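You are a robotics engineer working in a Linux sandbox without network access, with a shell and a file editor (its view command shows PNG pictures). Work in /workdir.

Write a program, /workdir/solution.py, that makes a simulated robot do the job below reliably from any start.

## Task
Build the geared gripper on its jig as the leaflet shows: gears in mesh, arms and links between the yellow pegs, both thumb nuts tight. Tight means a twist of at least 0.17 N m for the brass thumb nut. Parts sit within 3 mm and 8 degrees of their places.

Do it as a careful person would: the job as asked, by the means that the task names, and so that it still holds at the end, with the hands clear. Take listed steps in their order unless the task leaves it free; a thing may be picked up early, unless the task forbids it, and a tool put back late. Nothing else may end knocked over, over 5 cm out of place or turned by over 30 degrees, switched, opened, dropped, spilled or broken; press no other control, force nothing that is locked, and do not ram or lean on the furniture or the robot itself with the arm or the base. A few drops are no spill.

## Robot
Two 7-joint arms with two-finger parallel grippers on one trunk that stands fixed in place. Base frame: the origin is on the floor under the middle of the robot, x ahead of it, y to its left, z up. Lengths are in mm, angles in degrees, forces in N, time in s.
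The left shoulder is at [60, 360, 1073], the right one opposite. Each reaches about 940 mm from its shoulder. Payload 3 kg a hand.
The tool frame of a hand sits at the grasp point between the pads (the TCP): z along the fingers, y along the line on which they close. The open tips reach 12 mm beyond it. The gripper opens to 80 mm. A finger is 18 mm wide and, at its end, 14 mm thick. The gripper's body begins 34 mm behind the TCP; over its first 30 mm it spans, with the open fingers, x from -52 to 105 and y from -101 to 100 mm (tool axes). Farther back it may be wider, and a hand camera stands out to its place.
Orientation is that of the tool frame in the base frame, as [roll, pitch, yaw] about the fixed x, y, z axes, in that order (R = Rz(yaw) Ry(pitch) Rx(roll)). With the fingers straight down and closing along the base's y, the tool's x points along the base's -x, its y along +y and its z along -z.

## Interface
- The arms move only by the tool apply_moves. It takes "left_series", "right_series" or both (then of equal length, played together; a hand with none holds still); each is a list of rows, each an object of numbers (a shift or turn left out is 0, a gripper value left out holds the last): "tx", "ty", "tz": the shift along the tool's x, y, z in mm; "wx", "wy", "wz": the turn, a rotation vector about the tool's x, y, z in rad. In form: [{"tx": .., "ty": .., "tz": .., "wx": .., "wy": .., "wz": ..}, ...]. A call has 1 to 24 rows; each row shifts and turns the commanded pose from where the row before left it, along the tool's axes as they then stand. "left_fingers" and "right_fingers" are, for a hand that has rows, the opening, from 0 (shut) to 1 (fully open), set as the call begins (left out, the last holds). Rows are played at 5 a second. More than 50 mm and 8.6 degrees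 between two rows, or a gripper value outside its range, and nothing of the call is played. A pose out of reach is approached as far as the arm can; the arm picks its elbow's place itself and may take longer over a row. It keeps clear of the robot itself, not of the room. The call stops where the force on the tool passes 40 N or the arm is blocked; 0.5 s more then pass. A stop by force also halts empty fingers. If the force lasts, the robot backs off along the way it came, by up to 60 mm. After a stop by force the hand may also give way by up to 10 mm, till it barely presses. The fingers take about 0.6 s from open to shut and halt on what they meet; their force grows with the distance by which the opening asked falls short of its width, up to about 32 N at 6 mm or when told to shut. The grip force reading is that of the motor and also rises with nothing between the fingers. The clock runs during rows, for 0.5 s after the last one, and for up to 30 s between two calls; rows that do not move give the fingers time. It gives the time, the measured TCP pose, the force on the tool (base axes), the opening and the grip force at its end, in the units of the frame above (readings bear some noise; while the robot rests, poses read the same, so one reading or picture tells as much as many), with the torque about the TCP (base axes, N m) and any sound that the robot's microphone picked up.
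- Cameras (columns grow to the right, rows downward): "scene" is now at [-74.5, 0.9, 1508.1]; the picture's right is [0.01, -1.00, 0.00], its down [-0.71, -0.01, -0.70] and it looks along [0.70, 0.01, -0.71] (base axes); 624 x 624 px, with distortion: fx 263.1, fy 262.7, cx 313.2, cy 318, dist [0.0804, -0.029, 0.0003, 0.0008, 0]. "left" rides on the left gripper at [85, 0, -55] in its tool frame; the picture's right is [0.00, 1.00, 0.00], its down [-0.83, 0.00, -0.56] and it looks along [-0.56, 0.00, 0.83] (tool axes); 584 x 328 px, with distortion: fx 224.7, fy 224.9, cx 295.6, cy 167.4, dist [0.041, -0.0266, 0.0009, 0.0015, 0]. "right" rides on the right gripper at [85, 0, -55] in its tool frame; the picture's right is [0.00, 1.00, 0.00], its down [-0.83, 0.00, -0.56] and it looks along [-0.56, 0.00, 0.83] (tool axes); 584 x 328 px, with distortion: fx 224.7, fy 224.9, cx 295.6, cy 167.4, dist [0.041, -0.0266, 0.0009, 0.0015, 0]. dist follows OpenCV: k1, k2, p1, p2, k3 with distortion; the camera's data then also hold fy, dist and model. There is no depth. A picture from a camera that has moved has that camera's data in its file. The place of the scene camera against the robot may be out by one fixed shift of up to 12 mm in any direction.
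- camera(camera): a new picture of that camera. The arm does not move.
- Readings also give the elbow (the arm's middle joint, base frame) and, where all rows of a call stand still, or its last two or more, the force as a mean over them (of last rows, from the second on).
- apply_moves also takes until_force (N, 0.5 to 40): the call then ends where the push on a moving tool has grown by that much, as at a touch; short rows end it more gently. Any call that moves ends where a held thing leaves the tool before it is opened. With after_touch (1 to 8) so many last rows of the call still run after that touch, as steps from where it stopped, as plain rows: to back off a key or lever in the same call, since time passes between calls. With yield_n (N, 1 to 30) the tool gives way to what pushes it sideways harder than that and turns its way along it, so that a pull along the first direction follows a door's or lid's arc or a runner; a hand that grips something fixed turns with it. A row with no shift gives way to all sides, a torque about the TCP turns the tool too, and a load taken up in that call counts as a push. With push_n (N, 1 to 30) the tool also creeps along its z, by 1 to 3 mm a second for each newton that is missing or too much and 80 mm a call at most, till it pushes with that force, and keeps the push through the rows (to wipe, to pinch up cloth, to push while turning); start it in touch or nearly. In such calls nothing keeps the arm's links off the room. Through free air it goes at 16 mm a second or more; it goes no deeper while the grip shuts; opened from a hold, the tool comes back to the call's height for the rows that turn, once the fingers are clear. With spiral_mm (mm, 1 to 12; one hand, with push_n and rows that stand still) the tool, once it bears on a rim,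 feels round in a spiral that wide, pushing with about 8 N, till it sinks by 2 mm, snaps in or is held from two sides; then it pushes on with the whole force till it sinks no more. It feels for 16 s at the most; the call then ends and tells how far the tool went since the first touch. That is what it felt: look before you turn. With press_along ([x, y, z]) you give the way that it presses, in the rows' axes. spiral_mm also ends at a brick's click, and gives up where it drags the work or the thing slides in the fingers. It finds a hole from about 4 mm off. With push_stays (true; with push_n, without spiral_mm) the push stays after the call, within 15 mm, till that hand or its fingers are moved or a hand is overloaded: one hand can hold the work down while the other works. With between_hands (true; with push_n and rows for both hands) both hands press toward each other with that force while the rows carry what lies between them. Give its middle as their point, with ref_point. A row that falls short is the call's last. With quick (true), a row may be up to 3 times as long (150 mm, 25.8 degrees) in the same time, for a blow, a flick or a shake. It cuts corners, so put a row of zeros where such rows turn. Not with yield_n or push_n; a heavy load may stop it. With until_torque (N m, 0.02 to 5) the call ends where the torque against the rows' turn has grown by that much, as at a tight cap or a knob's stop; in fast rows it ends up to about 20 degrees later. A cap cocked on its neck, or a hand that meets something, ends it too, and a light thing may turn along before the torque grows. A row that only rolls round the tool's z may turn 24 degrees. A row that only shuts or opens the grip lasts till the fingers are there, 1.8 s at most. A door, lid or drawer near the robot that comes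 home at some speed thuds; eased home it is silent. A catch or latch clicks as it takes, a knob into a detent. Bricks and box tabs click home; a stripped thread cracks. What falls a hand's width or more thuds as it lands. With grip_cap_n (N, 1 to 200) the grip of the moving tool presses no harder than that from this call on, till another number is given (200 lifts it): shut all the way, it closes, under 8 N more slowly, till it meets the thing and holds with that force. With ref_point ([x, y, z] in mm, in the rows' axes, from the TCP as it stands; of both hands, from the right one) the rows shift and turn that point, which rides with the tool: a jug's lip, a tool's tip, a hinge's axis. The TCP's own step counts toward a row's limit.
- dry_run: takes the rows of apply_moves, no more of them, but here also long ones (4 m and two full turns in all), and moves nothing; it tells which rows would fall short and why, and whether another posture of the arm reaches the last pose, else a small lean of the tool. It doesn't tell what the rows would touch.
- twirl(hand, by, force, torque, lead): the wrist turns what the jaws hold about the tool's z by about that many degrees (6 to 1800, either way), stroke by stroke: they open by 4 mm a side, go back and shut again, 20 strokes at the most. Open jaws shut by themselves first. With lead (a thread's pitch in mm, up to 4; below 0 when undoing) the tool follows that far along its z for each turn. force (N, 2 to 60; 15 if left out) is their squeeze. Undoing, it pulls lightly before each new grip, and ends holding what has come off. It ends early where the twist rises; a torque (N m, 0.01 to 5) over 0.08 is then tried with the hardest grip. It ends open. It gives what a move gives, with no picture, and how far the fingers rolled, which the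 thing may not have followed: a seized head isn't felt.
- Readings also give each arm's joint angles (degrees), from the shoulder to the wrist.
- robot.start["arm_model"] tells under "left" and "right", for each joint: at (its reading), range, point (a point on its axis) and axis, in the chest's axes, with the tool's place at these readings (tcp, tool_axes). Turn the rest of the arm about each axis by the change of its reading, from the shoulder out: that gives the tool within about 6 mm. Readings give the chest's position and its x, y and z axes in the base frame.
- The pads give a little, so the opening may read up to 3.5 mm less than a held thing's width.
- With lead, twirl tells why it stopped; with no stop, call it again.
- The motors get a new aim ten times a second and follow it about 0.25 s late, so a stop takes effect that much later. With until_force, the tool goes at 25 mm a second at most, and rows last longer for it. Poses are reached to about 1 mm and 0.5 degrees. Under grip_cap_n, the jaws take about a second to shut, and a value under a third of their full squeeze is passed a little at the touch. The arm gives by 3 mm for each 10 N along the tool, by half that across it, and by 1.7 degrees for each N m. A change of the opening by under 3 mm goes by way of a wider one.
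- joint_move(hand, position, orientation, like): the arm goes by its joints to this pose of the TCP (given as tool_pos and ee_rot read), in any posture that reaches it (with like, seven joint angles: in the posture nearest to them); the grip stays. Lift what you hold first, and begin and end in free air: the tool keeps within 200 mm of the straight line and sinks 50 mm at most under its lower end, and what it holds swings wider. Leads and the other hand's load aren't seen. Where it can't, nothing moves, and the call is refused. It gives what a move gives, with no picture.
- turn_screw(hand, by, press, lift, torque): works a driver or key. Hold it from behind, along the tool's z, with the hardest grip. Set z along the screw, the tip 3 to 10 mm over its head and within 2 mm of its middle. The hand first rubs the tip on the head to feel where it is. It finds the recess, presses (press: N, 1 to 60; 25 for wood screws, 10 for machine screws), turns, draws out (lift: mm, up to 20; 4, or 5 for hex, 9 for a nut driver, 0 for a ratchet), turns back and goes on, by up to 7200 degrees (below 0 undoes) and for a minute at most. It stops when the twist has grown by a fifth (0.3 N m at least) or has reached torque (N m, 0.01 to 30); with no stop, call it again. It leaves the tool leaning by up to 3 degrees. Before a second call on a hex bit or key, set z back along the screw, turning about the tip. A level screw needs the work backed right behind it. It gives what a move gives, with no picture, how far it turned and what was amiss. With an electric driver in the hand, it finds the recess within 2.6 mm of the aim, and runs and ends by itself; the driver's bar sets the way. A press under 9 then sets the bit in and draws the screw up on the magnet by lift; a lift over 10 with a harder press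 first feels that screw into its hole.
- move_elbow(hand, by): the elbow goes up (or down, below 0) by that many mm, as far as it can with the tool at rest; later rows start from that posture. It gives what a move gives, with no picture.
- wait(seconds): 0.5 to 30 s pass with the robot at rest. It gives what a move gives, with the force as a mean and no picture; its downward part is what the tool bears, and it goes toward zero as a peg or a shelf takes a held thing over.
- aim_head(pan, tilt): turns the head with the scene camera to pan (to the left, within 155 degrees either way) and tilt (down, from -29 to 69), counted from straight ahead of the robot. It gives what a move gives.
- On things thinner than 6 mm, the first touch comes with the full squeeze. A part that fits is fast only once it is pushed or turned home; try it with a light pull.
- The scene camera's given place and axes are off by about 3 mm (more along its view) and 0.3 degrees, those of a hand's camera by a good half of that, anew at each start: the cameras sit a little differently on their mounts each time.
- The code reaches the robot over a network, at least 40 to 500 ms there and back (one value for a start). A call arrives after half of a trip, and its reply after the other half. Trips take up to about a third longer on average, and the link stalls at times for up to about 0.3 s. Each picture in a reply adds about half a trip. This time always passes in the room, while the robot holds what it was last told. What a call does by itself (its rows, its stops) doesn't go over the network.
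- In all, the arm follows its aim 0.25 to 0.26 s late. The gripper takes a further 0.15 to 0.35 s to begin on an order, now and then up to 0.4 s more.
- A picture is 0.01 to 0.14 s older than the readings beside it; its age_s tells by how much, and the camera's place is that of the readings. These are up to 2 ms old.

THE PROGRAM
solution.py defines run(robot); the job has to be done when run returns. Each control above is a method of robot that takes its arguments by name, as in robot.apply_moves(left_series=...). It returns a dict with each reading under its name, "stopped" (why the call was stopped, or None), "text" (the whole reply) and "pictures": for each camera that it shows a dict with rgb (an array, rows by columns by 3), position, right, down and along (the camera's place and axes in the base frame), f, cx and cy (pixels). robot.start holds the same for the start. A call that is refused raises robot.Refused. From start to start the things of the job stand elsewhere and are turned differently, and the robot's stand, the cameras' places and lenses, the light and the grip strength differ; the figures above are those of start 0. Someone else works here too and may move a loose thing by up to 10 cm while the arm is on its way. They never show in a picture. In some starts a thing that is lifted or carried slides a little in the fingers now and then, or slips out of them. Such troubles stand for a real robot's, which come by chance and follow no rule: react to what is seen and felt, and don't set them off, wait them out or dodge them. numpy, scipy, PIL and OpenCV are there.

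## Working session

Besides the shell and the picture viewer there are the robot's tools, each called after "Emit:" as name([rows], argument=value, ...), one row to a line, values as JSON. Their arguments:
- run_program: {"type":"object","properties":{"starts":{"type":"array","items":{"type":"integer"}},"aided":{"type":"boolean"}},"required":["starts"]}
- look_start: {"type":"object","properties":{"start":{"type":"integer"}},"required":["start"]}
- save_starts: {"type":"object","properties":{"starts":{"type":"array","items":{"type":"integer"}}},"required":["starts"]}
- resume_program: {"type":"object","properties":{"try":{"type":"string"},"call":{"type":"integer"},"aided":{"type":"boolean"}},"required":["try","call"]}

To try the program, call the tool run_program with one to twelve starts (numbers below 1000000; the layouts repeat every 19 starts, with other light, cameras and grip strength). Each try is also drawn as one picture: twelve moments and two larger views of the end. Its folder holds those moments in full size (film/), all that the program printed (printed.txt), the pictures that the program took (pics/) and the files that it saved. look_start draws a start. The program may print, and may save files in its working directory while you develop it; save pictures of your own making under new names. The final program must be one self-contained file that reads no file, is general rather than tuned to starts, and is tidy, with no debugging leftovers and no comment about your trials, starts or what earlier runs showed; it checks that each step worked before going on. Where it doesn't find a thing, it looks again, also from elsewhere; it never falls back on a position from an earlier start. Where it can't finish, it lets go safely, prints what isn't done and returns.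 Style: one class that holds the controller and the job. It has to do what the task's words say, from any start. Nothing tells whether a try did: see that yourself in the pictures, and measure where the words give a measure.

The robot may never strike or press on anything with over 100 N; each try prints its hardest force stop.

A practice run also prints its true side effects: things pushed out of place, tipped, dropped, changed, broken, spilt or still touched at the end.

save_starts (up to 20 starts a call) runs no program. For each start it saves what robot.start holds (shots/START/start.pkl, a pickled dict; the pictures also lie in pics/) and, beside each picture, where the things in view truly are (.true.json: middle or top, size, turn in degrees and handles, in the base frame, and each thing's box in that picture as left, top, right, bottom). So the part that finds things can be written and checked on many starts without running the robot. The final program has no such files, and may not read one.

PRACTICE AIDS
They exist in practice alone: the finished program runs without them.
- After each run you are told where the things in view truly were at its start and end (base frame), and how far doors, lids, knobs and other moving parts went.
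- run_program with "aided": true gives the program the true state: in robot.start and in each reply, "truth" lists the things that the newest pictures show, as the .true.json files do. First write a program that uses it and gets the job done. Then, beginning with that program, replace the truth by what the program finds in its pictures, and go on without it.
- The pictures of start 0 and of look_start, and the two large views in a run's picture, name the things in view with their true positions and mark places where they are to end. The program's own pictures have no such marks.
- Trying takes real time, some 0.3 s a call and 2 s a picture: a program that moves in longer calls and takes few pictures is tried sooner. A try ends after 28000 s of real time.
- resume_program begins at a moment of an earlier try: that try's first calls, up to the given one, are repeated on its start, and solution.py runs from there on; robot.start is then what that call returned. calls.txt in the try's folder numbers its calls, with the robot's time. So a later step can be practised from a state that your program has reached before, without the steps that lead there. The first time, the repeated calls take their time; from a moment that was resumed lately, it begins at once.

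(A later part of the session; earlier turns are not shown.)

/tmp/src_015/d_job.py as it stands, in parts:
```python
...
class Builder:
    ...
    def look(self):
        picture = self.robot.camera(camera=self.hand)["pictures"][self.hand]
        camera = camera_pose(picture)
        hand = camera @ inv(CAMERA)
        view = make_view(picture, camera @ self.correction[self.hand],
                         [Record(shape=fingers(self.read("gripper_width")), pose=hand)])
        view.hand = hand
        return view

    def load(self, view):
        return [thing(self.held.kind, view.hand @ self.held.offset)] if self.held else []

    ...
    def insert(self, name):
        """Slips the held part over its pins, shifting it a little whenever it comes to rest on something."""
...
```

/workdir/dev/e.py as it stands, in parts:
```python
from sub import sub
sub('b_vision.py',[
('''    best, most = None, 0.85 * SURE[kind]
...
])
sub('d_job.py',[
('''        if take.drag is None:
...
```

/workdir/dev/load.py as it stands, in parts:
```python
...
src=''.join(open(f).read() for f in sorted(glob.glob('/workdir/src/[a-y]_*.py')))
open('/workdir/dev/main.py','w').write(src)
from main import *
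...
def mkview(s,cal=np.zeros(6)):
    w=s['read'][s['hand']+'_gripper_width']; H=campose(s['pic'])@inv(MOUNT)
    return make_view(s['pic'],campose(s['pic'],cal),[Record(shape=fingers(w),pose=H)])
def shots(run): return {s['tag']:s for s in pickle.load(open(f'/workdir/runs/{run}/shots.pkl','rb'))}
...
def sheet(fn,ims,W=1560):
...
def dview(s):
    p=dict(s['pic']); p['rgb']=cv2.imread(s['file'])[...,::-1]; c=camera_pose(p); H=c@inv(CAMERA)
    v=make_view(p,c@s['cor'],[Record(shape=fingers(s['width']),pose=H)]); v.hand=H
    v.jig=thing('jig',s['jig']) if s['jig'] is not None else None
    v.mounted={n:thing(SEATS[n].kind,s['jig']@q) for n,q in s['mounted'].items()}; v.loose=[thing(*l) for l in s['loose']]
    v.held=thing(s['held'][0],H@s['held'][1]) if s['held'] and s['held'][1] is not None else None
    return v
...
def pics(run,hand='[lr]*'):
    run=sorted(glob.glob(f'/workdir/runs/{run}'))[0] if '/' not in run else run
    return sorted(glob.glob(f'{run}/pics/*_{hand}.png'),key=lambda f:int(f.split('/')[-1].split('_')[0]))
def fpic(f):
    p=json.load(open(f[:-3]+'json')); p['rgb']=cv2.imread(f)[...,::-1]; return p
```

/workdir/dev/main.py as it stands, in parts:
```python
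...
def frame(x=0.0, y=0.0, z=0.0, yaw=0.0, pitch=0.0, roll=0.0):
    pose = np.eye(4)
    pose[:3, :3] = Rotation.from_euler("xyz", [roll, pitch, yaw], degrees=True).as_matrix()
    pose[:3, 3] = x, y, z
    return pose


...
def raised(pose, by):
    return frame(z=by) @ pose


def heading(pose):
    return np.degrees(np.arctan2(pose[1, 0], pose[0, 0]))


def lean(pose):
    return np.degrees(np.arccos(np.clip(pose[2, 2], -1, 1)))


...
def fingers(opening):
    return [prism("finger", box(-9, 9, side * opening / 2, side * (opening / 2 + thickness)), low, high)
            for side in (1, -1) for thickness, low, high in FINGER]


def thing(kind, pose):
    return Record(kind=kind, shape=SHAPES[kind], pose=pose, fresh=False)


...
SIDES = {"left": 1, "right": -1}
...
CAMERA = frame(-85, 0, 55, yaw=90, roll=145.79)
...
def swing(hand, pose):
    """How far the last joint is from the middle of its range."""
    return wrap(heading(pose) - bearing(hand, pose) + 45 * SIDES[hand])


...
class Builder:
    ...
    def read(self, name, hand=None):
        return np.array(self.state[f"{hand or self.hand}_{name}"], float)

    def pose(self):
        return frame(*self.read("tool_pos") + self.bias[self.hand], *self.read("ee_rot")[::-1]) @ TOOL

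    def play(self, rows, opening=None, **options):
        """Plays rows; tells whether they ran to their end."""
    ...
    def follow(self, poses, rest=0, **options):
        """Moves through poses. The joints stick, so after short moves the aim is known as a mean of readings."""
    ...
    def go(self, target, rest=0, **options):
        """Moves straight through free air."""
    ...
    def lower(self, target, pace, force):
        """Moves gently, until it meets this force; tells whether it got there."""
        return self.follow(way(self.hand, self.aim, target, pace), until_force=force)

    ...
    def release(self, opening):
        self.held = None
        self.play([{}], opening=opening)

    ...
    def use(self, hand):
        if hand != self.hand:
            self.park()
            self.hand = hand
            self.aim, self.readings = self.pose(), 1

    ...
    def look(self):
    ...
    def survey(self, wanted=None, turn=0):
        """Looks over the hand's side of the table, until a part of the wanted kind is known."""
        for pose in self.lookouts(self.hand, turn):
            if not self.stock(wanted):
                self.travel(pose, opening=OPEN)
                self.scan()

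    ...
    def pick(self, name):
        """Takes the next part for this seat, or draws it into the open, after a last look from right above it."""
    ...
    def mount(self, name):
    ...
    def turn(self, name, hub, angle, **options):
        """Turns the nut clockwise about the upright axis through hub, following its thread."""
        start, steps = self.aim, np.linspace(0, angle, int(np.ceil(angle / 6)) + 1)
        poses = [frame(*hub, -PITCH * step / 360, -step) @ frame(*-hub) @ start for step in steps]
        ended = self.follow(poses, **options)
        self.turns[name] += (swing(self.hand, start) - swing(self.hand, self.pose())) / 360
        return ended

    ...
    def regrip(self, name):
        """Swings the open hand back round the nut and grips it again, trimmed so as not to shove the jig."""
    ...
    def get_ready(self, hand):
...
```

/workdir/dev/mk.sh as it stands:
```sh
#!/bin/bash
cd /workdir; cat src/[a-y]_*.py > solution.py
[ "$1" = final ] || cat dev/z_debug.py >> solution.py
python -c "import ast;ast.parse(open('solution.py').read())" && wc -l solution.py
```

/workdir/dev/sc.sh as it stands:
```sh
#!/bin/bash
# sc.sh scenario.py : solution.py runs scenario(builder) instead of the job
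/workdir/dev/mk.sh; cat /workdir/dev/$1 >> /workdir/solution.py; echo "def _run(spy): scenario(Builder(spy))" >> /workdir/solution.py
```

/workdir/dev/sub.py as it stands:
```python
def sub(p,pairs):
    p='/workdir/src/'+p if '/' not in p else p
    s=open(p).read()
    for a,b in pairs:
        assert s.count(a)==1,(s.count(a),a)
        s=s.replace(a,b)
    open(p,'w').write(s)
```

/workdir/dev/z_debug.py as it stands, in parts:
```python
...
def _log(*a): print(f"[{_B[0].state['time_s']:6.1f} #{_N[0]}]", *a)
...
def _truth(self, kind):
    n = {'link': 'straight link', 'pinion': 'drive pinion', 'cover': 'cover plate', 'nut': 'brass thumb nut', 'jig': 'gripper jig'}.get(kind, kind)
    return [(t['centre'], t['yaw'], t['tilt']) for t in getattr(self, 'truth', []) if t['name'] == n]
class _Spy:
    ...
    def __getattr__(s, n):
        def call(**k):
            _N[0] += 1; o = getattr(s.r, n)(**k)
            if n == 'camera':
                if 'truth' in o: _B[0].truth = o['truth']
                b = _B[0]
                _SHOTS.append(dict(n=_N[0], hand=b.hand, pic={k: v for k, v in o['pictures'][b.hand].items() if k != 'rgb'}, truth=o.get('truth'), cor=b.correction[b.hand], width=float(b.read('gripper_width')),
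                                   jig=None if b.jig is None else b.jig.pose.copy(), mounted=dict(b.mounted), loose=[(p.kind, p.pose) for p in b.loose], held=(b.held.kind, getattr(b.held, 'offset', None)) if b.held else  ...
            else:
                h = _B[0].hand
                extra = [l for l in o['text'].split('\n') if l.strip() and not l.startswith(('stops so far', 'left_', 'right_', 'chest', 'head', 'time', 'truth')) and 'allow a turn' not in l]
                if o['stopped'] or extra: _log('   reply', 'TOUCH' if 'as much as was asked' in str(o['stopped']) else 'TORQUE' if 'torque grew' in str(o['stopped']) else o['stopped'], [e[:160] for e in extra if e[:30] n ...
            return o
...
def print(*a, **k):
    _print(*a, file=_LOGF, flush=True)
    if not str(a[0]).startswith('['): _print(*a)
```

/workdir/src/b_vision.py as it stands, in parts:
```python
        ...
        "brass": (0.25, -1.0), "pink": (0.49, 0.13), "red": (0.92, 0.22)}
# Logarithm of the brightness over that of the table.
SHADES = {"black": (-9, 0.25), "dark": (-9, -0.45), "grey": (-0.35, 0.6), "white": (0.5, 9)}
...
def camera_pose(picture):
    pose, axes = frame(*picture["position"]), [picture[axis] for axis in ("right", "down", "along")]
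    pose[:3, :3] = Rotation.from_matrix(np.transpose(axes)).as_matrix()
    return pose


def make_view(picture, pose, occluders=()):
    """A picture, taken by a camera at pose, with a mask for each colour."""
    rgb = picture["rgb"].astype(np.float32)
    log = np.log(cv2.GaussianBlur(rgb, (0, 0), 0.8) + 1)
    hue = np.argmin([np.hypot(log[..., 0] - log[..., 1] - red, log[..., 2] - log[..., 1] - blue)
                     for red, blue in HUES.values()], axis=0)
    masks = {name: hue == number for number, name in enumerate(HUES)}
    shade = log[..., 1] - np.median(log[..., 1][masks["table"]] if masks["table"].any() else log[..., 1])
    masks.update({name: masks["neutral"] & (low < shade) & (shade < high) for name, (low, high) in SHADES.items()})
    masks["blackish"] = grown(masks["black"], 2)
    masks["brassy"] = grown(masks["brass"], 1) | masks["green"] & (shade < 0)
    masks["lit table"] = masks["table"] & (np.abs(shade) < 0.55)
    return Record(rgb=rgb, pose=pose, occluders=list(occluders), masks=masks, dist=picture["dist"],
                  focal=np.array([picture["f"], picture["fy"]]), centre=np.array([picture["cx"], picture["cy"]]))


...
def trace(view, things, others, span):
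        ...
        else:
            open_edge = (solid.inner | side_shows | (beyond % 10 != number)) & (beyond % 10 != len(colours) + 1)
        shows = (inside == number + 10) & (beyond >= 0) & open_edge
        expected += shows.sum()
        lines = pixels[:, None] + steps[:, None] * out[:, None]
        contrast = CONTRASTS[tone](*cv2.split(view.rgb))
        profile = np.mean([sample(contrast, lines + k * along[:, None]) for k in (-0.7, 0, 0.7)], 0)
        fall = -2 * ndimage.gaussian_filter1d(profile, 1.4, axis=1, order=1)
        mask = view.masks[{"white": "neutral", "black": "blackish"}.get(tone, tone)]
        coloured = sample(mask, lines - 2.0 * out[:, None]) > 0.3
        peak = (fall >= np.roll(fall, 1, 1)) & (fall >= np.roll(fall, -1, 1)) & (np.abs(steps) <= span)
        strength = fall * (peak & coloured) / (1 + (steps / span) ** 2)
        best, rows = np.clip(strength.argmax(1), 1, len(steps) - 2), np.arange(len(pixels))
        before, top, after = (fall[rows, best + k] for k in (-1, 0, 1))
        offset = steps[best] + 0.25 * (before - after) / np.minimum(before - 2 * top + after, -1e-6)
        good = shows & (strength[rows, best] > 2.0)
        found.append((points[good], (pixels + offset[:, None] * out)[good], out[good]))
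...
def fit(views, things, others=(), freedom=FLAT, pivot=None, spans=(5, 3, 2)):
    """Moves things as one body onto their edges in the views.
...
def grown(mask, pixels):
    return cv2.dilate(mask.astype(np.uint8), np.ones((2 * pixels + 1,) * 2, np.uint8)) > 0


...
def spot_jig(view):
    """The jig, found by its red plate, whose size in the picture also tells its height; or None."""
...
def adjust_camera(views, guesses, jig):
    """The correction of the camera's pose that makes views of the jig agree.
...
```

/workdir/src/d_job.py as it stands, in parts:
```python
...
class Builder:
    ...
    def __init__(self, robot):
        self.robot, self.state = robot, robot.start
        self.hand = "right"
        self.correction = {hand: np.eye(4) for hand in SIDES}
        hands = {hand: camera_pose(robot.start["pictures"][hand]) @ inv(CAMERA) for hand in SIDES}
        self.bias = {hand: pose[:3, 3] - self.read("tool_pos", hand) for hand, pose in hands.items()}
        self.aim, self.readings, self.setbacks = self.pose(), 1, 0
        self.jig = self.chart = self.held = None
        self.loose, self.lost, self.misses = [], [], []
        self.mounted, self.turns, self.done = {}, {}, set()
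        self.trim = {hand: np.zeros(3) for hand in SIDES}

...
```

```bash
cd /workdir/dev; python - <<'E'
from load import *
import os
E=[]
for s in os.listdir('/workdir/shots'):
    st=pickle.load(open(f'/workdir/shots/{s}/start.pkl','rb'))
    for h in ('left','right'):
        raw=st['pictures'][h]['rgb'].astype(np.float32); L=np.log(cv2.GaussianBlur(raw,(0,0),.8)+1); t=L[...,::2]-L[...,1:2]
        m=(norm(t,axis=2)<.25)&(raw.max(2)<235)&(raw.min(2)>30); E.append([*np.median(t[m],0),m.mean()])
print(np.percentile(E,[0,2,50,98,100],axis=0).T.round(3).tolist())
E
cat > /tmp/ed.py <<'E'
import sys; sys.path.insert(0,'/workdir/dev')
from sub import sub
sub('b_vision.py',[
('''def make_view(picture, pose, occluders=()):
    """A picture, taken by a camera at pose, with a mask for each colour."""
    rgb = picture["rgb"].astype(np.float32)
    log = np.log(cv2.GaussianBlur(rgb, (0, 0), 0.8) + 1)
''','''def smooth_log(rgb):
    return np.log(cv2.GaussianBlur(rgb.astype(np.float32), (0, 0), 0.8) + 1)


def white_balance(rgb):
    """The gains that take a camera's colour cast away, as told by all that is nearly grey in a wide view."""
    log = smooth_log(rgb)
    tints = log - log[..., 1:2] - ROOM_TINT
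    grey = (norm(tints, axis=2) < 0.25) & (rgb.min(2) > 30) & (rgb.max(2) < 235)
    return np.exp(-np.median(tints[grey], 0)) if grey.mean() > 0.05 else np.ones(3)


def make_view(picture, gains, pose, occluders):
    """A picture, taken by a camera at pose, with a mask for each colour."""
    rgb = (picture["rgb"] * gains).astype(np.float32)
    log = smooth_log(rgb)
'''),
('''# Logarithm of the brightness''','''# Walls, floor and paper are a little warmer than grey.
ROOM_TINT = 0.01, 0, -0.03
# Logarithm of the brightness'''),
('''    masks["brassy"] =''','''    masks["reddish"] = grown(masks["red"], 2) & (masks["red"] | masks["pink"])
    masks["brassy"] ='''),
('''"black": "blackish"}''','''"black": "blackish", "red": "reddish"}'''),
])
sub('d_job.py',[
('''        hands = {hand: camera_pose''','''        self.gains = {hand: white_balance(robot.start["pictures"][hand]["rgb"]) for hand in SIDES}
        hands = {hand: camera_pose'''),
('make_view(picture, camera @','make_view(picture, self.gains[self.hand], camera @'),
])
E
python /tmp/ed.py
sed -i "s/make_view(s\['pic'\],campose/make_view(s['pic'],1,campose/; s/make_view(p,c@s\['cor'\]/make_view(p,s.get('gains',1),c@s['cor']/" load.py
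sed -i "s/cor=b.correction\[b.hand\],/cor=b.correction[b.hand], gains=b.gains[b.hand],/" z_debug.py
cat > c5.py <<'E'
from load import *
def view(f,g,reddish,tf=None):
    p=fpic(f); c=camera_pose(p)
    if tf: p['rgb']=tf(p['rgb'])
    v=make_view(p,g,c,[Record(shape=fingers(80),pose=c@inv(CAMERA))])
    if not reddish: v.masks['reddish']=v.masks['red']
    return v
cyan=lambda rgb:np.clip(255*(rgb/255*[.9,1,1.06])**.92,0,255).astype(np.uint8)
for run in sorted(glob.glob('/workdir/runs/032*')):
    L=pics(run,'left'); jig=spot_jig(view(L[2],white_balance(fpic(L[0])['rgb']),1)).pose; jig[2,3]=757.8
    for h in ('left','right'):
        F=pics(run,h); C=F[4:9] if h=='left' else F[5:10] if run.endswith('71') else F[1:6]; out=[]
        for wb,rd,tf in ((0,0,None),(1,0,None),(1,1,None),(1,1,cyan)):
            r0=fpic(F[0])['rgb']; g=white_balance(tf(r0) if tf else r0) if wb else 1
            V=[view(f,g,rd,tf) for f in C]; fits=[fit([v],[thing('jig',jig)],(),(30,30,10,30,0,0),spans=(9,5,3,2)) for v in V]
            cor,J,q=adjust_camera(V,[f[0] for f in fits],jig); out.append((min(f[1] for f in fits),q,cor[:3,3],J[:2,3]))
        print(run[-2:],h,' | '.join('%.2f %.2f d%.2f j%.2f'%(o[0],o[1],norm(o[2]-out[0][2]),norm(o[3]-out[0][3])) for o in out),out[2][3])
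E
python c5.py
```

```text
[[-0.147, -0.086, 0.004, 0.071, 0.079], [-0.098, -0.085, -0.017, 0.073, 0.112], [0.401, 0.419, 0.627, 0.782, 0.797]]
63 left 0.97 0.98 d0.00 j0.00 | 0.96 0.97 d0.03 j0.02 | 0.98 0.99 d0.04 j0.02 | 0.98 0.99 d0.11 j0.02 [631.45 -10.75]
63 right 0.96 0.98 d0.00 j0.00 | 0.95 0.97 d0.04 j0.01 | 0.99 0.99 d0.04 j0.01 | 0.97 0.99 d0.11 j0.02 [632.21 -10.44]
64 left 0.95 0.97 d0.00 j0.00 | 0.95 0.96 d0.01 j0.01 | 0.98 0.99 d0.01 j0.00 | 0.98 0.98 d0.10 j0.01 [682.44  -9.54]
64 right 0.95 0.97 d0.00 j0.00 | 0.94 0.96 d0.01 j0.00 | 0.98 0.99 d0.01 j0.00 | 0.97 0.98 d0.08 j0.01 [681.53 -10.01]
65 left 0.95 0.97 d0.00 j0.00 | 0.94 0.97 d0.02 j0.01 | 0.97 0.99 d0.02 j0.01 | 0.97 0.99 d0.09 j0.01 [631.77 -10.86]
65 right 0.97 0.97 d0.00 j0.00 | 0.94 0.96 d0.04 j0.01 | 0.98 0.99 d0.02 j0.01 | 0.98 0.98 d0.10 j0.01 [632.29 -10.53]
66 left 0.97 0.97 d0.00 j0.00 | 0.95 0.96 d0.05 j0.02 | 0.97 0.98 d0.03 j0.01 | 0.97 0.98 d0.10 j0.02 [631.18  38.96]
66 right 0.95 0.97 d0.00 j0.00 | 0.95 0.97 d0.01 j0.00 | 0.99 0.99 d0.00 j0.00 | 0.97 0.99 d0.07 j0.01 [632.52  39.43]
67 left 0.79 0.92 d0.00 j0.00 | 0.94 0.96 d0.02 j0.00 | 0.98 0.99 d0.03 j0.01 | 0.96 0.98 d0.09 j0.00 [681.56 -60.11]
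67 right 0.94 0.97 d0.00 j0.00 | 0.93 0.97 d0.01 j0.00 | 0.97 0.99 d0.02 j0.01 | 0.97 0.98 d0.10 j0.00 [682.02 -60.35]
68 left 0.69 0.89 d0.00 j0.00 | 0.86 0.93 d0.03 j0.02 | 0.98 0.99 d0.05 j0.02 | 0.94 0.97 d0.11 j0.02 [680.94 -10.72]
68 right 0.95 0.95 d0.00 j0.00 | 0.96 0.96 d0.01 j0.00 | 0.97 0.99 d0.03 j0.00 | 0.98 0.98 d0.08 j0.00 [682.05 -10.97]
69 left 0.94 0.96 d0.00 j0.00 | 0.94 0.95 d0.01 j0.01 | 0.98 0.99 d0.02 j0.00 | 0.97 0.98 d0.07 j0.02 [632.46  -9.99]
69 right 0.94 0.95 d0.00 j0.00 | 0.93 0.95 d0.00 j0.00 | 0.98 0.99 d0.02 j0.00 | 0.97 0.98 d0.09 j0.00 [631.71  -9.46]
70 left 0.93 0.95 d0.00 j0.00 | 0.90 0.93 d0.02 j0.01 | 0.97 0.98 d0.02 j0.00 | 0.96 0.97 d0.08 j0.01 [681.12 -60.23]
70 right 0.91 0.95 d0.00 j0.00 | 0.89 0.93 d0.02 j0.01 | 0.95 0.98 d0.02 j0.00 | 0.93 0.96 d0.07 j0.00 [681.74 -60.64]
71 left 0.89 0.94 d0.00 j0.00 | 0.89 0.94 d0.01 j0.01 | 0.97 0.99 d0.04 j0.02 | 0.87 0.96 d0.10 j0.01 [631.64 -61.17]
71 right 0.34 0.48 d0.00 j0.00 | 0.94 0.96 d0.09 j0.04 | 0.98 0.99 d0.06 j0.05 | 0.97 0.98 d0.04 j0.04 [632.47 -60.  ]
76 left 0.79 0.87 d0.00 j0.00 | 0.91 0.93 d0.07 j0.02 | 0.97 0.98 d0.10 j0.02 | 0.97 0.97 d0.11 j0.02 [681.83 -61.19]
76 right 0.92 0.95 d0.00 j0.00 | 0.92 0.96 d0.00 j0.00 | 0.96 0.98 d0.02 j0.00 | 0.94 0.97 d0.07 j0.00 [682.23 -60.39]
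```

```bash
cd /workdir/dev; cat > /tmp/ed.py <<'E'
import sys; sys.path.insert(0,'/workdir/dev')
from sub import sub
sub('b_vision.py',[('''# Walls, floor and paper are a little warmer than grey.
ROOM_TINT = 0.01, 0, -0.03
''',''),(' - ROOM_TINT','')])
E
python /tmp/ed.py
cat > sc7.py <<'E'
def scenario(b):
    b.use('left'); b.get_ready('left'); b.survey('nut')
    def yaw(tag):
        b.look(); t=[t for t in b.truth if t['name']=='brass thumb nut']; t=min(t,key=lambda t:norm(np.array(t['centre'][:2])-b.pose()[:2,3]))
        _log('X nut yaw',t['yaw'],'hand %.0f z %.1f'%(heading(b.pose()),b.pose()[2,3]),'grip',b.read('gripper_force'),'w',b.read('gripper_width'),'jig',_truth(b,'jig')[0][:2],tag)
    def spin(name):
        take=b.pick(name); b.mount(name)
        for k in range(14):
            if k: b.regrip(name)
            strokes,hub=b.strokes(name),b.aim[:2,3]; end=swing(b.hand,strokes[-1].pose)
            snug=not b.turn(name,hub,swing(b.hand,b.aim)-end-20,until_torque=0.1)
            if snug: return strokes[0].opening
            b.release(strokes[0].opening)
    def steps(tag,n=18,a=3.5,hub=None):
        T=[];W=[]; hub=b.aim[:2,3] if hub is None else hub
        for k in range(n): b.turn(name,hub,a); T.append(round(100*b.read('wrist_torque')[2])); W.append(round(10*b.read('gripper_width'))-230)
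        yaw(f'{tag} T {T} W {W}')
    def again(shift=frame()):
        b.release(op); b.regrip(name); hub=b.aim[:2,3]
        if shift is not None and norm(shift[:3,3])>0: b.release(op); b.lower(b.aim@shift,2,8); b.play([{}],opening=0)
        return hub
    name='front nut'; op=spin(name); yaw('snug')
    for k in range(5): steps('first',2)
    steps('standard',12)
    again(); steps('regripped')
    for tq in (0.17,0.19,0.21,0.23):
        again(); b.state=b.robot.twirl(hand=b.hand,by=70,force=60,torque=tq,lead=1); b.aim=b.pose(); yaw(f'twirl {tq} {b.state["stopped"]}')
    again(frame(z=-4)); steps('4 deeper')
    again(frame(z=-9)); steps('9 deeper')
    hub=again(frame(5,0,-3)); steps('5 ahead',hub=hub)
    again(frame(z=-3)); b.follow([b.aim@frame(yaw=-t) for t in np.arange(0,139,23.)]); yaw('fast')
    for k in range(6):
        b.release(op+14); b.follow([b.aim,b.aim@frame(yaw=5)],opening=0,rest=4)
    yaw('impacts')
    b.release(40); b.go(raised(b.pose(),60))
    b.use('right'); b.play([{}],opening=0); b.play([{}]*3); _log('X right grip',b.read('gripper_force'))
    b.hand='left'; b.play([{}],opening=0); b.play([{}]*3); _log('X left grip',b.read('gripper_force'))
E
./sc.sh sc7.py
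```

```text
1861 solution.py
```

Emit:
run_program(starts=[70,63], aided=true)

```text
start 70: the program ran to its end; ended at 398 s after 294 calls; force stops 0; side effects: gr nut0 is still touched; picture: runs/038_start70/film.png
truly, at the start (base frame, mm): gear arm middle [653.0, 62.0, 750.0], turned 11.0 degrees; straight link middle [626.0, -159.0, 750.0], turned -7.0 degrees; left jaw middle [751.0, -219.0, 751.0], turned -89.0 degrees; gear arm middle [636.0, 203.0, 750.0], turned 65.0 degrees; straight link middle [621.0, -237.0, 750.0], turned 174.0 degrees; right jaw middle [701.0, -319.0, 751.0], turned -6.0 degrees; drive pinion middle [767.0, -316.0, 753.0], turned -173.0 degrees; cover plate middle [750.0, 78.0, 744.0], turned 10.0 degrees; brass thumb nut middle [727.0, 162.0, 747.0], turned -168.0 degrees; brass thumb nut middle [812.0, 191.0, 747.0], turned 149.0 degrees; blue plug middle [742.0, 319.0, 746.0], turned -90.0 degrees; blue lead middle [653.0, 345.0, 743.0]; blue plug middle [742.0, 371.0, 746.0], turned -90.0 degrees; ink pad middle [650.0, -500.0, 808.0], turned -90.0 degrees; red plug middle [740.0, 449.0, 746.0], turned -90.0 degrees; gripper jig middle [717.0, -60.0, 762.0], turned -90.0 degrees
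truly, at the end (base frame, mm): gear arm middle [653.0, 62.0, 750.0], turned 11.0 degrees; straight link middle [626.0, -159.0, 750.0], turned -7.0 degrees; left jaw middle [751.0, -219.0, 751.0], turned -89.0 degrees; gear arm middle [636.0, 203.0, 750.0], turned 65.0 degrees; straight link middle [621.0, -237.0, 750.0], turned 174.0 degrees; right jaw middle [701.0, -319.0, 751.0], turned -6.0 degrees; drive pinion middle [767.0, -316.0, 753.0], turned -173.0 degrees; cover plate middle [750.0, 78.0, 744.0], turned 10.0 degrees; brass thumb nut middle [687.0, -68.0, 782.0], turned -93.0 degrees; brass thumb nut middle [812.0, 191.0, 747.0], turned 149.0 degrees; gripper jig middle [701.0, -67.0, 762.0], turned -89.0 degrees; gripper leaflet middle [890.0, -88.0, 889.0], turned -91.0 degrees; ink pad middle [650.0, -500.0, 808.0], turned -90.0 degrees; test card middle [630.0, -670.0, 800.0], turned -85.0 degrees; blue plug middle [742.0, 319.0, 746.0], turned -90.0 degrees; blue lead middle [653.0, 345.0, 743.0]
Traceback (most recent call last):
  File "solution.py", line 1854, in run
    try: _run(_Spy(robot))
         ~~~~^^^^^^^^^^^^^
  File "solution.py", line 1899, in _run
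    def _run(spy): scenario(Builder(spy))
                   ~~~~~~~~^^^^^^^^^^^^^^
  File "solution.py", line 1892, in scenario
    again(frame(z=-3)); b.follow([b.aim@frame(yaw=-t) for t in np.arange(0,139,23.)]); yaw('fast')
    ~~~~~^^^^^^^^^^^^^
  File "solution.py", line 1880, in again
    b.release(op); b.regrip(name); hub=b.aim[:2,3]
                   ~~~~~~~~^^^^^^
  File "solution.py", line 1711, in regrip
    raise RuntimeError(f"the fingers met something beside the {name}")
RuntimeError: the fingers met something beside the front nut

start 63: the program ran to its end; ended at 464 s after 319 calls; force stops 0; side effects: none; picture: runs/038_start63/film.png
truly, at the start (base frame, mm): gear arm middle [573.0, 119.0, 750.0], turned -12.0 degrees; straight link middle [599.0, -137.0, 750.0], turned 0.0 degrees; left jaw middle [715.0, -129.0, 751.0], turned -96.0 degrees; gear arm middle [560.0, 229.0, 750.0], turned 83.0 degrees; straight link middle [619.0, -232.0, 750.0], turned 14.0 degrees; right jaw middle [719.0, -235.0, 751.0], turned 57.0 degrees; drive pinion middle [553.0, -199.0, 753.0], turned 29.0 degrees; cover plate middle [713.0, 141.0, 744.0], turned -78.0 degrees; brass thumb nut middle [695.0, 234.0, 747.0], turned 90.0 degrees; brass thumb nut middle [765.0, 245.0, 747.0], turned 152.0 degrees; blue plug middle [692.0, 369.0, 746.0], turned -90.0 degrees; blue lead middle [603.0, 395.0, 743.0]; gripper jig middle [667.0, -10.0, 762.0], turned -90.0 degrees; blue plug middle [692.0, 421.0, 746.0], turned -90.0 degrees; gripper leaflet middle [838.0, -10.0, 889.0], turned -90.0 degrees; ink pad middle [600.0, -450.0, 808.0], turned -90.0 degrees
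truly, at the end (base frame, mm): gear arm middle [573.0, 119.0, 750.0], turned -12.0 degrees; straight link middle [599.0, -137.0, 750.0], turned 0.0 degrees; left jaw middle [715.0, -129.0, 751.0], turned -96.0 degrees; gear arm middle [560.0, 229.0, 750.0], turned 83.0 degrees; straight link middle [619.0, -232.0, 750.0], turned 14.0 degrees; right jaw middle [719.0, -235.0, 751.0], turned 57.0 degrees; drive pinion middle [553.0, -199.0, 753.0], turned 29.0 degrees; cover plate middle [713.0, 141.0, 744.0], turned -78.0 degrees; brass thumb nut middle [645.0, -18.0, 782.0], turned 159.0 degrees; brass thumb nut middle [765.0, 245.0, 747.0], turned 152.0 degrees; ink pad middle [600.0, -450.0, 808.0], turned -90.0 degrees; test card middle [580.0, -620.0, 800.0], turned -85.0 degrees; red lead middle [604.0, 525.0, 743.0]; blue lead middle [603.0, 395.0, 743.0]; red plug middle [690.0, 499.0, 746.0], turned -90.0 degrees; blue plug middle [692.0, 421.0, 746.0], turned -90.0 degrees
```

```bash
cd /workdir; for r in runs/033*; do echo == $r; grep -E "\] X" $r/log.txt | cut -c1-300; done
```

```text
== runs/033*
grep: runs/033*/log.txt: No such file or directory
```

```bash
cd /workdir; for r in runs/038*; do echo == $r; grep -E "\] X" $r/log.txt | cut -c1-300; done; dev/mk.sh final
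```

```text
== runs/038_start63
[ 220.6 #117] X nut yaw 166.0 hand -3 z 795.4 grip 22.8 w 23.4 jig ([666.0, -10.0, 762.0], -90.0) snug
[ 222.6 #120] X nut yaw 160.0 hand -9 z 795.5 grip 22.8 w 23.3 jig ([666.0, -10.0, 762.0], -90.0) first T [23, 27] W [3, 3]
[ 224.5 #123] X nut yaw 153.0 hand -16 z 795.5 grip 22.5 w 23.5 jig ([666.0, -10.0, 762.0], -90.0) first T [24, 22] W [3, 5]
[ 226.6 #126] X nut yaw 153.0 hand -23 z 795.4 grip 22.8 w 24.3 jig ([666.0, -10.0, 762.0], -90.0) first T [19, 10] W [6, 13]
[ 228.6 #129] X nut yaw 153.0 hand -30 z 795.5 grip 22.9 w 24.0 jig ([666.0, -10.0, 762.0], -90.0) first T [10, 6] W [12, 10]
[ 230.5 #132] X nut yaw 153.0 hand -38 z 795.5 grip 23.0 w 23.8 jig ([666.0, -10.0, 762.0], -90.0) first T [9, 2] W [9, 8]
[ 241.0 #145] X nut yaw 153.0 hand -79 z 795.4 grip 23.4 w 23.8 jig ([666.0, -10.0, 762.0], -90.0) standard T [13, 13, 22, 10, 11, 16, 7, 5, 6, 18, 22, 19] W [7, 7, 7, 9, 10, 10, 9, 8, 6, 6, 7, 8]
[ 263.6 #170] X nut yaw 153.0 hand 0 z 794.3 grip 23.0 w 24.4 jig ([666.0, -10.0, 762.0], -90.0) regripped T [5, 1, 3, 9, 23, 16, 18, 17, 12, 7, 3, -1, 13, 22, 19, 19, 12, 6] W [12, 11, 9, 8, 8, 8, 10, 11, 11, 11, 9, 9, 9, 9, 10, 13, 13, 14]
[ 283.3 #178] X nut yaw 153.0 hand 47 z 794.1 grip 0.1 w 38.2 jig ([666.0, -10.0, 762.0], -90.0) twirl 0.17 the twist at the wrist rose to the torque asked for
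[ 302.1 #186] X nut yaw 153.0 hand 47 z 794.7 grip 0.0 w 38.4 jig ([666.0, -10.0, 762.0], -90.0) twirl 0.19 the twist at the wrist rose to the torque asked for
[ 321.2 #194] X nut yaw 153.0 hand 46 z 793.9 grip 0.1 w 38.9 jig ([666.0, -10.0, 762.0], -90.0) twirl 0.21 the twist at the wrist rose to the torque asked for
[ 340.3 #202] X nut yaw 153.0 hand 45 z 793.6 grip 0.0 w 38.9 jig ([666.0, -10.0, 762.0], -90.0) twirl 0.23 the twist at the wrist rose to the torque asked for
[ 364.8 #230] X nut yaw 153.0 hand 0 z 789.7 grip 23.2 w 24.2 jig ([666.0, -10.0, 762.0], -90.0) 4 deeper T [12, 10, 1, 12, 20, 17, 17, 9, 10, 8, 4, -1, 15, 28, 12, 18, 13, 10] W [14, 12, 8, 7, 7, 9, 16, 12, 12, 12, 8, 7, 7, 8, 13, 12, 12, 12]
[ 390.8 #258] X nut yaw 153.0 hand 0 z 787.8 grip 22.7 w 24.5 jig ([667.0, -10.0, 762.0], -90.0) 9 deeper T [7, 8, 1, 11, 28, 21, 14, 18, 8, 10, 3, 0, 22, 33, 19, 18, 8, 8] W [14, 13, 12, 11, 11, 13, 9, 10, 10, 10, 13, 11, 11, 11, 11, 15, 15, 15]
[ 419.9 #286] X nut yaw 159.0 hand -1 z 791.8 grip 22.8 w 23.7 jig ([660.0, -17.0, 762.0], -85.0) 5 ahead T [-1, 12, 26, 20, 19, 13, 6, 9, 3, -1, 16, 16, 20, 13, 14, 8, 1, -2] W [8, 7, 7, 12, 13, 12, 12, 9, 8, 11, 11, 11, 11, 12, 12, 13, 12, 7]
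[ 432.1 #297] X nut yaw 158.0 hand -76 z 791.8 grip 22.6 w 24.2 jig ([660.0, -17.0, 762.0], -85.0) fast
[ 449.7 #310] X nut yaw 158.0 hand -46 z 791.6 grip 23.1 w 24.4 jig ([659.0, -17.0, 762.0], -85.0) impacts
[ 461.4 #317] X right grip 18.0
[ 464.3 #319] X left grip 17.1
== runs/038_start70
[ 212.4 #120] X nut yaw -77.0 hand -2 z 794.1 grip 25.2 w 23.6 jig ([717.0, -60.0, 762.0], -90.0) snug
[ 214.1 #123] X nut yaw -83.0 hand -9 z 794.1 grip 25.5 w 23.6 jig ([717.0, -60.0, 762.0], -90.0) first T [11, 17] W [6, 6]
[ 215.7 #126] X nut yaw -89.0 hand -16 z 794.1 grip 25.0 w 23.6 jig ([717.0, -60.0, 762.0], -90.0) first T [14, 16] W [6, 6]
[ 217.4 #129] X nut yaw -95.0 hand -22 z 794.0 grip 25.5 w 23.6 jig ([717.0, -60.0, 762.0], -90.0) first T [22, 25] W [6, 6]
[ 219.0 #132] X nut yaw -97.0 hand -29 z 794.0 grip 25.0 w 24.1 jig ([717.0, -60.0, 762.0], -90.0) first T [25, 15] W [6, 11]
[ 220.6 #135] X nut yaw -97.0 hand -37 z 794.0 grip 25.0 w 24.5 jig ([717.0, -60.0, 762.0], -90.0) first T [14, 12] W [14, 15]
[ 229.7 #148] X nut yaw -97.0 hand -79 z 794.2 grip 25.0 w 23.7 jig ([717.0, -60.0, 762.0], -90.0) standard T [5, 2, -2, 6, 22, 21, 19, 15, 13, 9, 0, -5] W [15, 11, 6, 7, 7, 10, 12, 13, 13, 12, 12, 7]
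[ 249.7 #173] X nut yaw -97.0 hand -1 z 793.8 grip 24.8 w 24.2 jig ([717.0, -60.0, 762.0], -90.0) regripped T [22, 8, 11, 4, 1, -6, 17, 29, 18, 18, 9, 7, 1, -9, 8, 23, 20, 21] W [10, 11, 11, 10, 8, 9, 9, 9, 12, 11, 11, 11, 10, 9, 8, 8, 11, 12]
[ 267.6 #181] X nut yaw -97.0 hand 60 z 794.4 grip 0.0 w 37.9 jig ([717.0, -60.0, 762.0], -90.0) twirl 0.17 the twist at the wrist rose to the torque asked for
[ 285.3 #189] X nut yaw -97.0 hand 60 z 793.3 grip 0.1 w 38.4 jig ([717.0, -60.0, 762.0], -90.0) twirl 0.19 the twist at the wrist rose to the torque asked for
[ 304.0 #197] X nut yaw -97.0 hand 37 z 794.2 grip 0.1 w 37.6 jig ([717.0, -60.0, 762.0], -90.0) twirl 0.21 the twist at the wrist rose to the torque asked for
[ 322.9 #205] X nut yaw -97.0 hand 35 z 794.4 grip 0.1 w 37.6 jig ([717.0, -60.0, 762.0], -90.0) twirl 0.23 the twist at the wrist rose to the torque asked for
[ 345.0 #233] X nut yaw -97.0 hand -1 z 789.6 grip 24.6 w 23.8 jig ([716.0, -60.0, 762.0], -90.0) 4 deeper T [17, 12, 14, 10, -2, -4, 21, 23, 14, 10, 10, 10, 8, 1, 9, 26, 28, 19] W [14, 11, 11, 13, 13, 5, 7, 7, 11, 12, 13, 13, 10, 7, 5, 5, 6, 8]
[ 368.3 #261] X nut yaw -97.0 hand -1 z 787.6 grip 24.5 w 24.4 jig ([717.0, -60.0, 762.0], -90.0) 9 deeper T [27, 16, 13, 5, 2, -3, 22, 28, 22, 19, 17, 14, 10, 6, 3, 21, 20, 18] W [12, 13, 13, 12, 11, 8, 7, 8, 14, 15, 16, 16, 14, 9, 10, 11, 11, 14]
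[ 391.9 #289] X nut yaw -94.0 hand 2 z 792.3 grip 19.3 w 0.0 jig ([703.0, -61.0, 762.0], -89.0) 5 ahead T [16, 12, 4, 1, -8, 16, 19, 21, 25, 26, 14, 18, 22, 23, 8, -2, 1, 0] W [15, 10, 11, 10, 7, 8, 8, 9, 12, 9, 8, 3, 2, 2, -229, -230, -230, -230]
1784 solution.py
```

```bash
cd /workdir/dev; cat > c6.py <<'E'
from load import *
F=pics('032_start70'); ims=[]
for f in F[-24:]:
    H=camera_pose(fpic(f))@inv(CAMERA); print(f.split('/')[-1],H[:3,3].round(1),round(heading(H)),round(lean(H),1))
for f in [F[-21],F[-13],F[-10],F[-1]]+[pics('032_start76')[-1]]:
    im=cv2.resize(cv2.imread(f)[::-1,::-1,::-1].copy(),None,fx=1.33,fy=1.33,interpolation=cv2.INTER_CUBIC); cv2.putText(im,f[-25:],(3,14),0,.5,(255,255,0),1); ims.append(im)
sheet('/tmp/c6.png',ims)
E
python c6.py; tail -190 /workdir/runs/032_start70/calls.txt | awk '{printf "%s%s", ($4=="camera"?"\nC":" "), $2}'
```

```text
362_left.png [672.8 -59.9 814.7] 0 0.2
374_left.png [669.  -60.7 815.1] 1 0.2
376_left.png [726.2 162.6 814.9] -15 0.3
383_left.png [726.2 161.8 759. ] -19 0.2
386_left.png [699.9 -59.2 817.9] 62 0.2
399_left.png [701.9 -60.5 799.1] 62 0.4
408_left.png [701.6 -59.1 794.1] 62 0.3
416_left.png [702.3 -59.1 794.1] 62 0.3
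425_left.png [701.2 -59.8 794.6] 62 0.2
433_left.png [701.2 -58.4 794.7] 62 0.5
442_left.png [701.7 -59.3 794.5] 62 0.2
450_left.png [700.8 -58.5 794. ] 62 0.1
459_left.png [701.3 -58.8 794.8] 62 0.3
492_left.png [810.6 190.5 814.7] -60 0.2
499_left.png [810.7 191.7 758.5] -59 0.2
502_left.png [645.7 -47.  818.2] 61 0.3
515_left.png [646.5 -46.6 797.3] 60 0.1
523_left.png [648.  -43.5 797.4] 61 0.2
532_left.png [647.6 -45.4 797.2] 60 0.2
540_left.png [647.8 -45.  796.6] 61 0.2
549_left.png [648.3 -45.7 797.8] 61 0.3
557_left.png [647.2 -44.2 797.1] 61 0.2
565_left.png [648.3 -45.5 797.6] 61 0.4
574_left.png [648.5 -44.9 797.6] 60 0.4
 547.0 547.7 548.9 554.2 559.5 561.4 564.6
C564.7 565.5 566.3 567.4 572.8 578.1 580.2 583.4
C583.4 584.3 585.0 586.0 591.4 596.0 597.8 601.0
C601.0 601.9 602.7 603.9 609.2 613.8 614.9 618.1
C618.1 619.0 619.8 621.0 626.3 630.9 632.4 635.6
C635.6 636.5 637.3 638.4 643.8 648.3 649.9 653.1
C653.1 654.0 654.7 655.7 660.9 661.7 662.4 663.2 664.0 664.7 665.5 666.2 667.0 667.8 668.5 669.3 670.0 670.8 671.5 672.3 673.0 673.8 674.5 675.3 676.1 676.8 677.5 679.1 680.1 681.0 683.1 684.8
C684.8 686.3 688.1 689.4 690.6 691.5 692.7
C692.7 694.1 698.1
C698.1 699.1 700.3 701.4 702.4 703.1 705.9 706.9 712.2 716.8 718.4 721.5
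C721.6 722.7 723.4 724.5 729.9 734.5 735.8 739.0
C739.0 740.0 740.7 741.9 747.3 751.9 753.0 756.2
C756.2 757.3 758.1 759.2 764.7 769.2 770.4 773.5
C773.6 774.5 775.2 776.4 781.8 786.3 787.9 791.0
C791.1 792.0 792.7 793.9 799.2 803.8 805.0 808.1
C808.2 809.0 809.8 810.8 816.1 821.4 823.3 826.5
C826.5 827.4 828.2 829.3 834.7 839.2 840.4 843.6
C843.6 844.7 845.4 846.6 850.7 852.2 853.8 854.5 855.2 856.8 857.5 859.0 859.8 860.5 861.2 862.0 862.8 863.5 864.3 865.0 865.8 866.5 867.3 868.0 868.8 869.5 870.3 872.5 873.6 874.4 875.9 879.9 880.7
```

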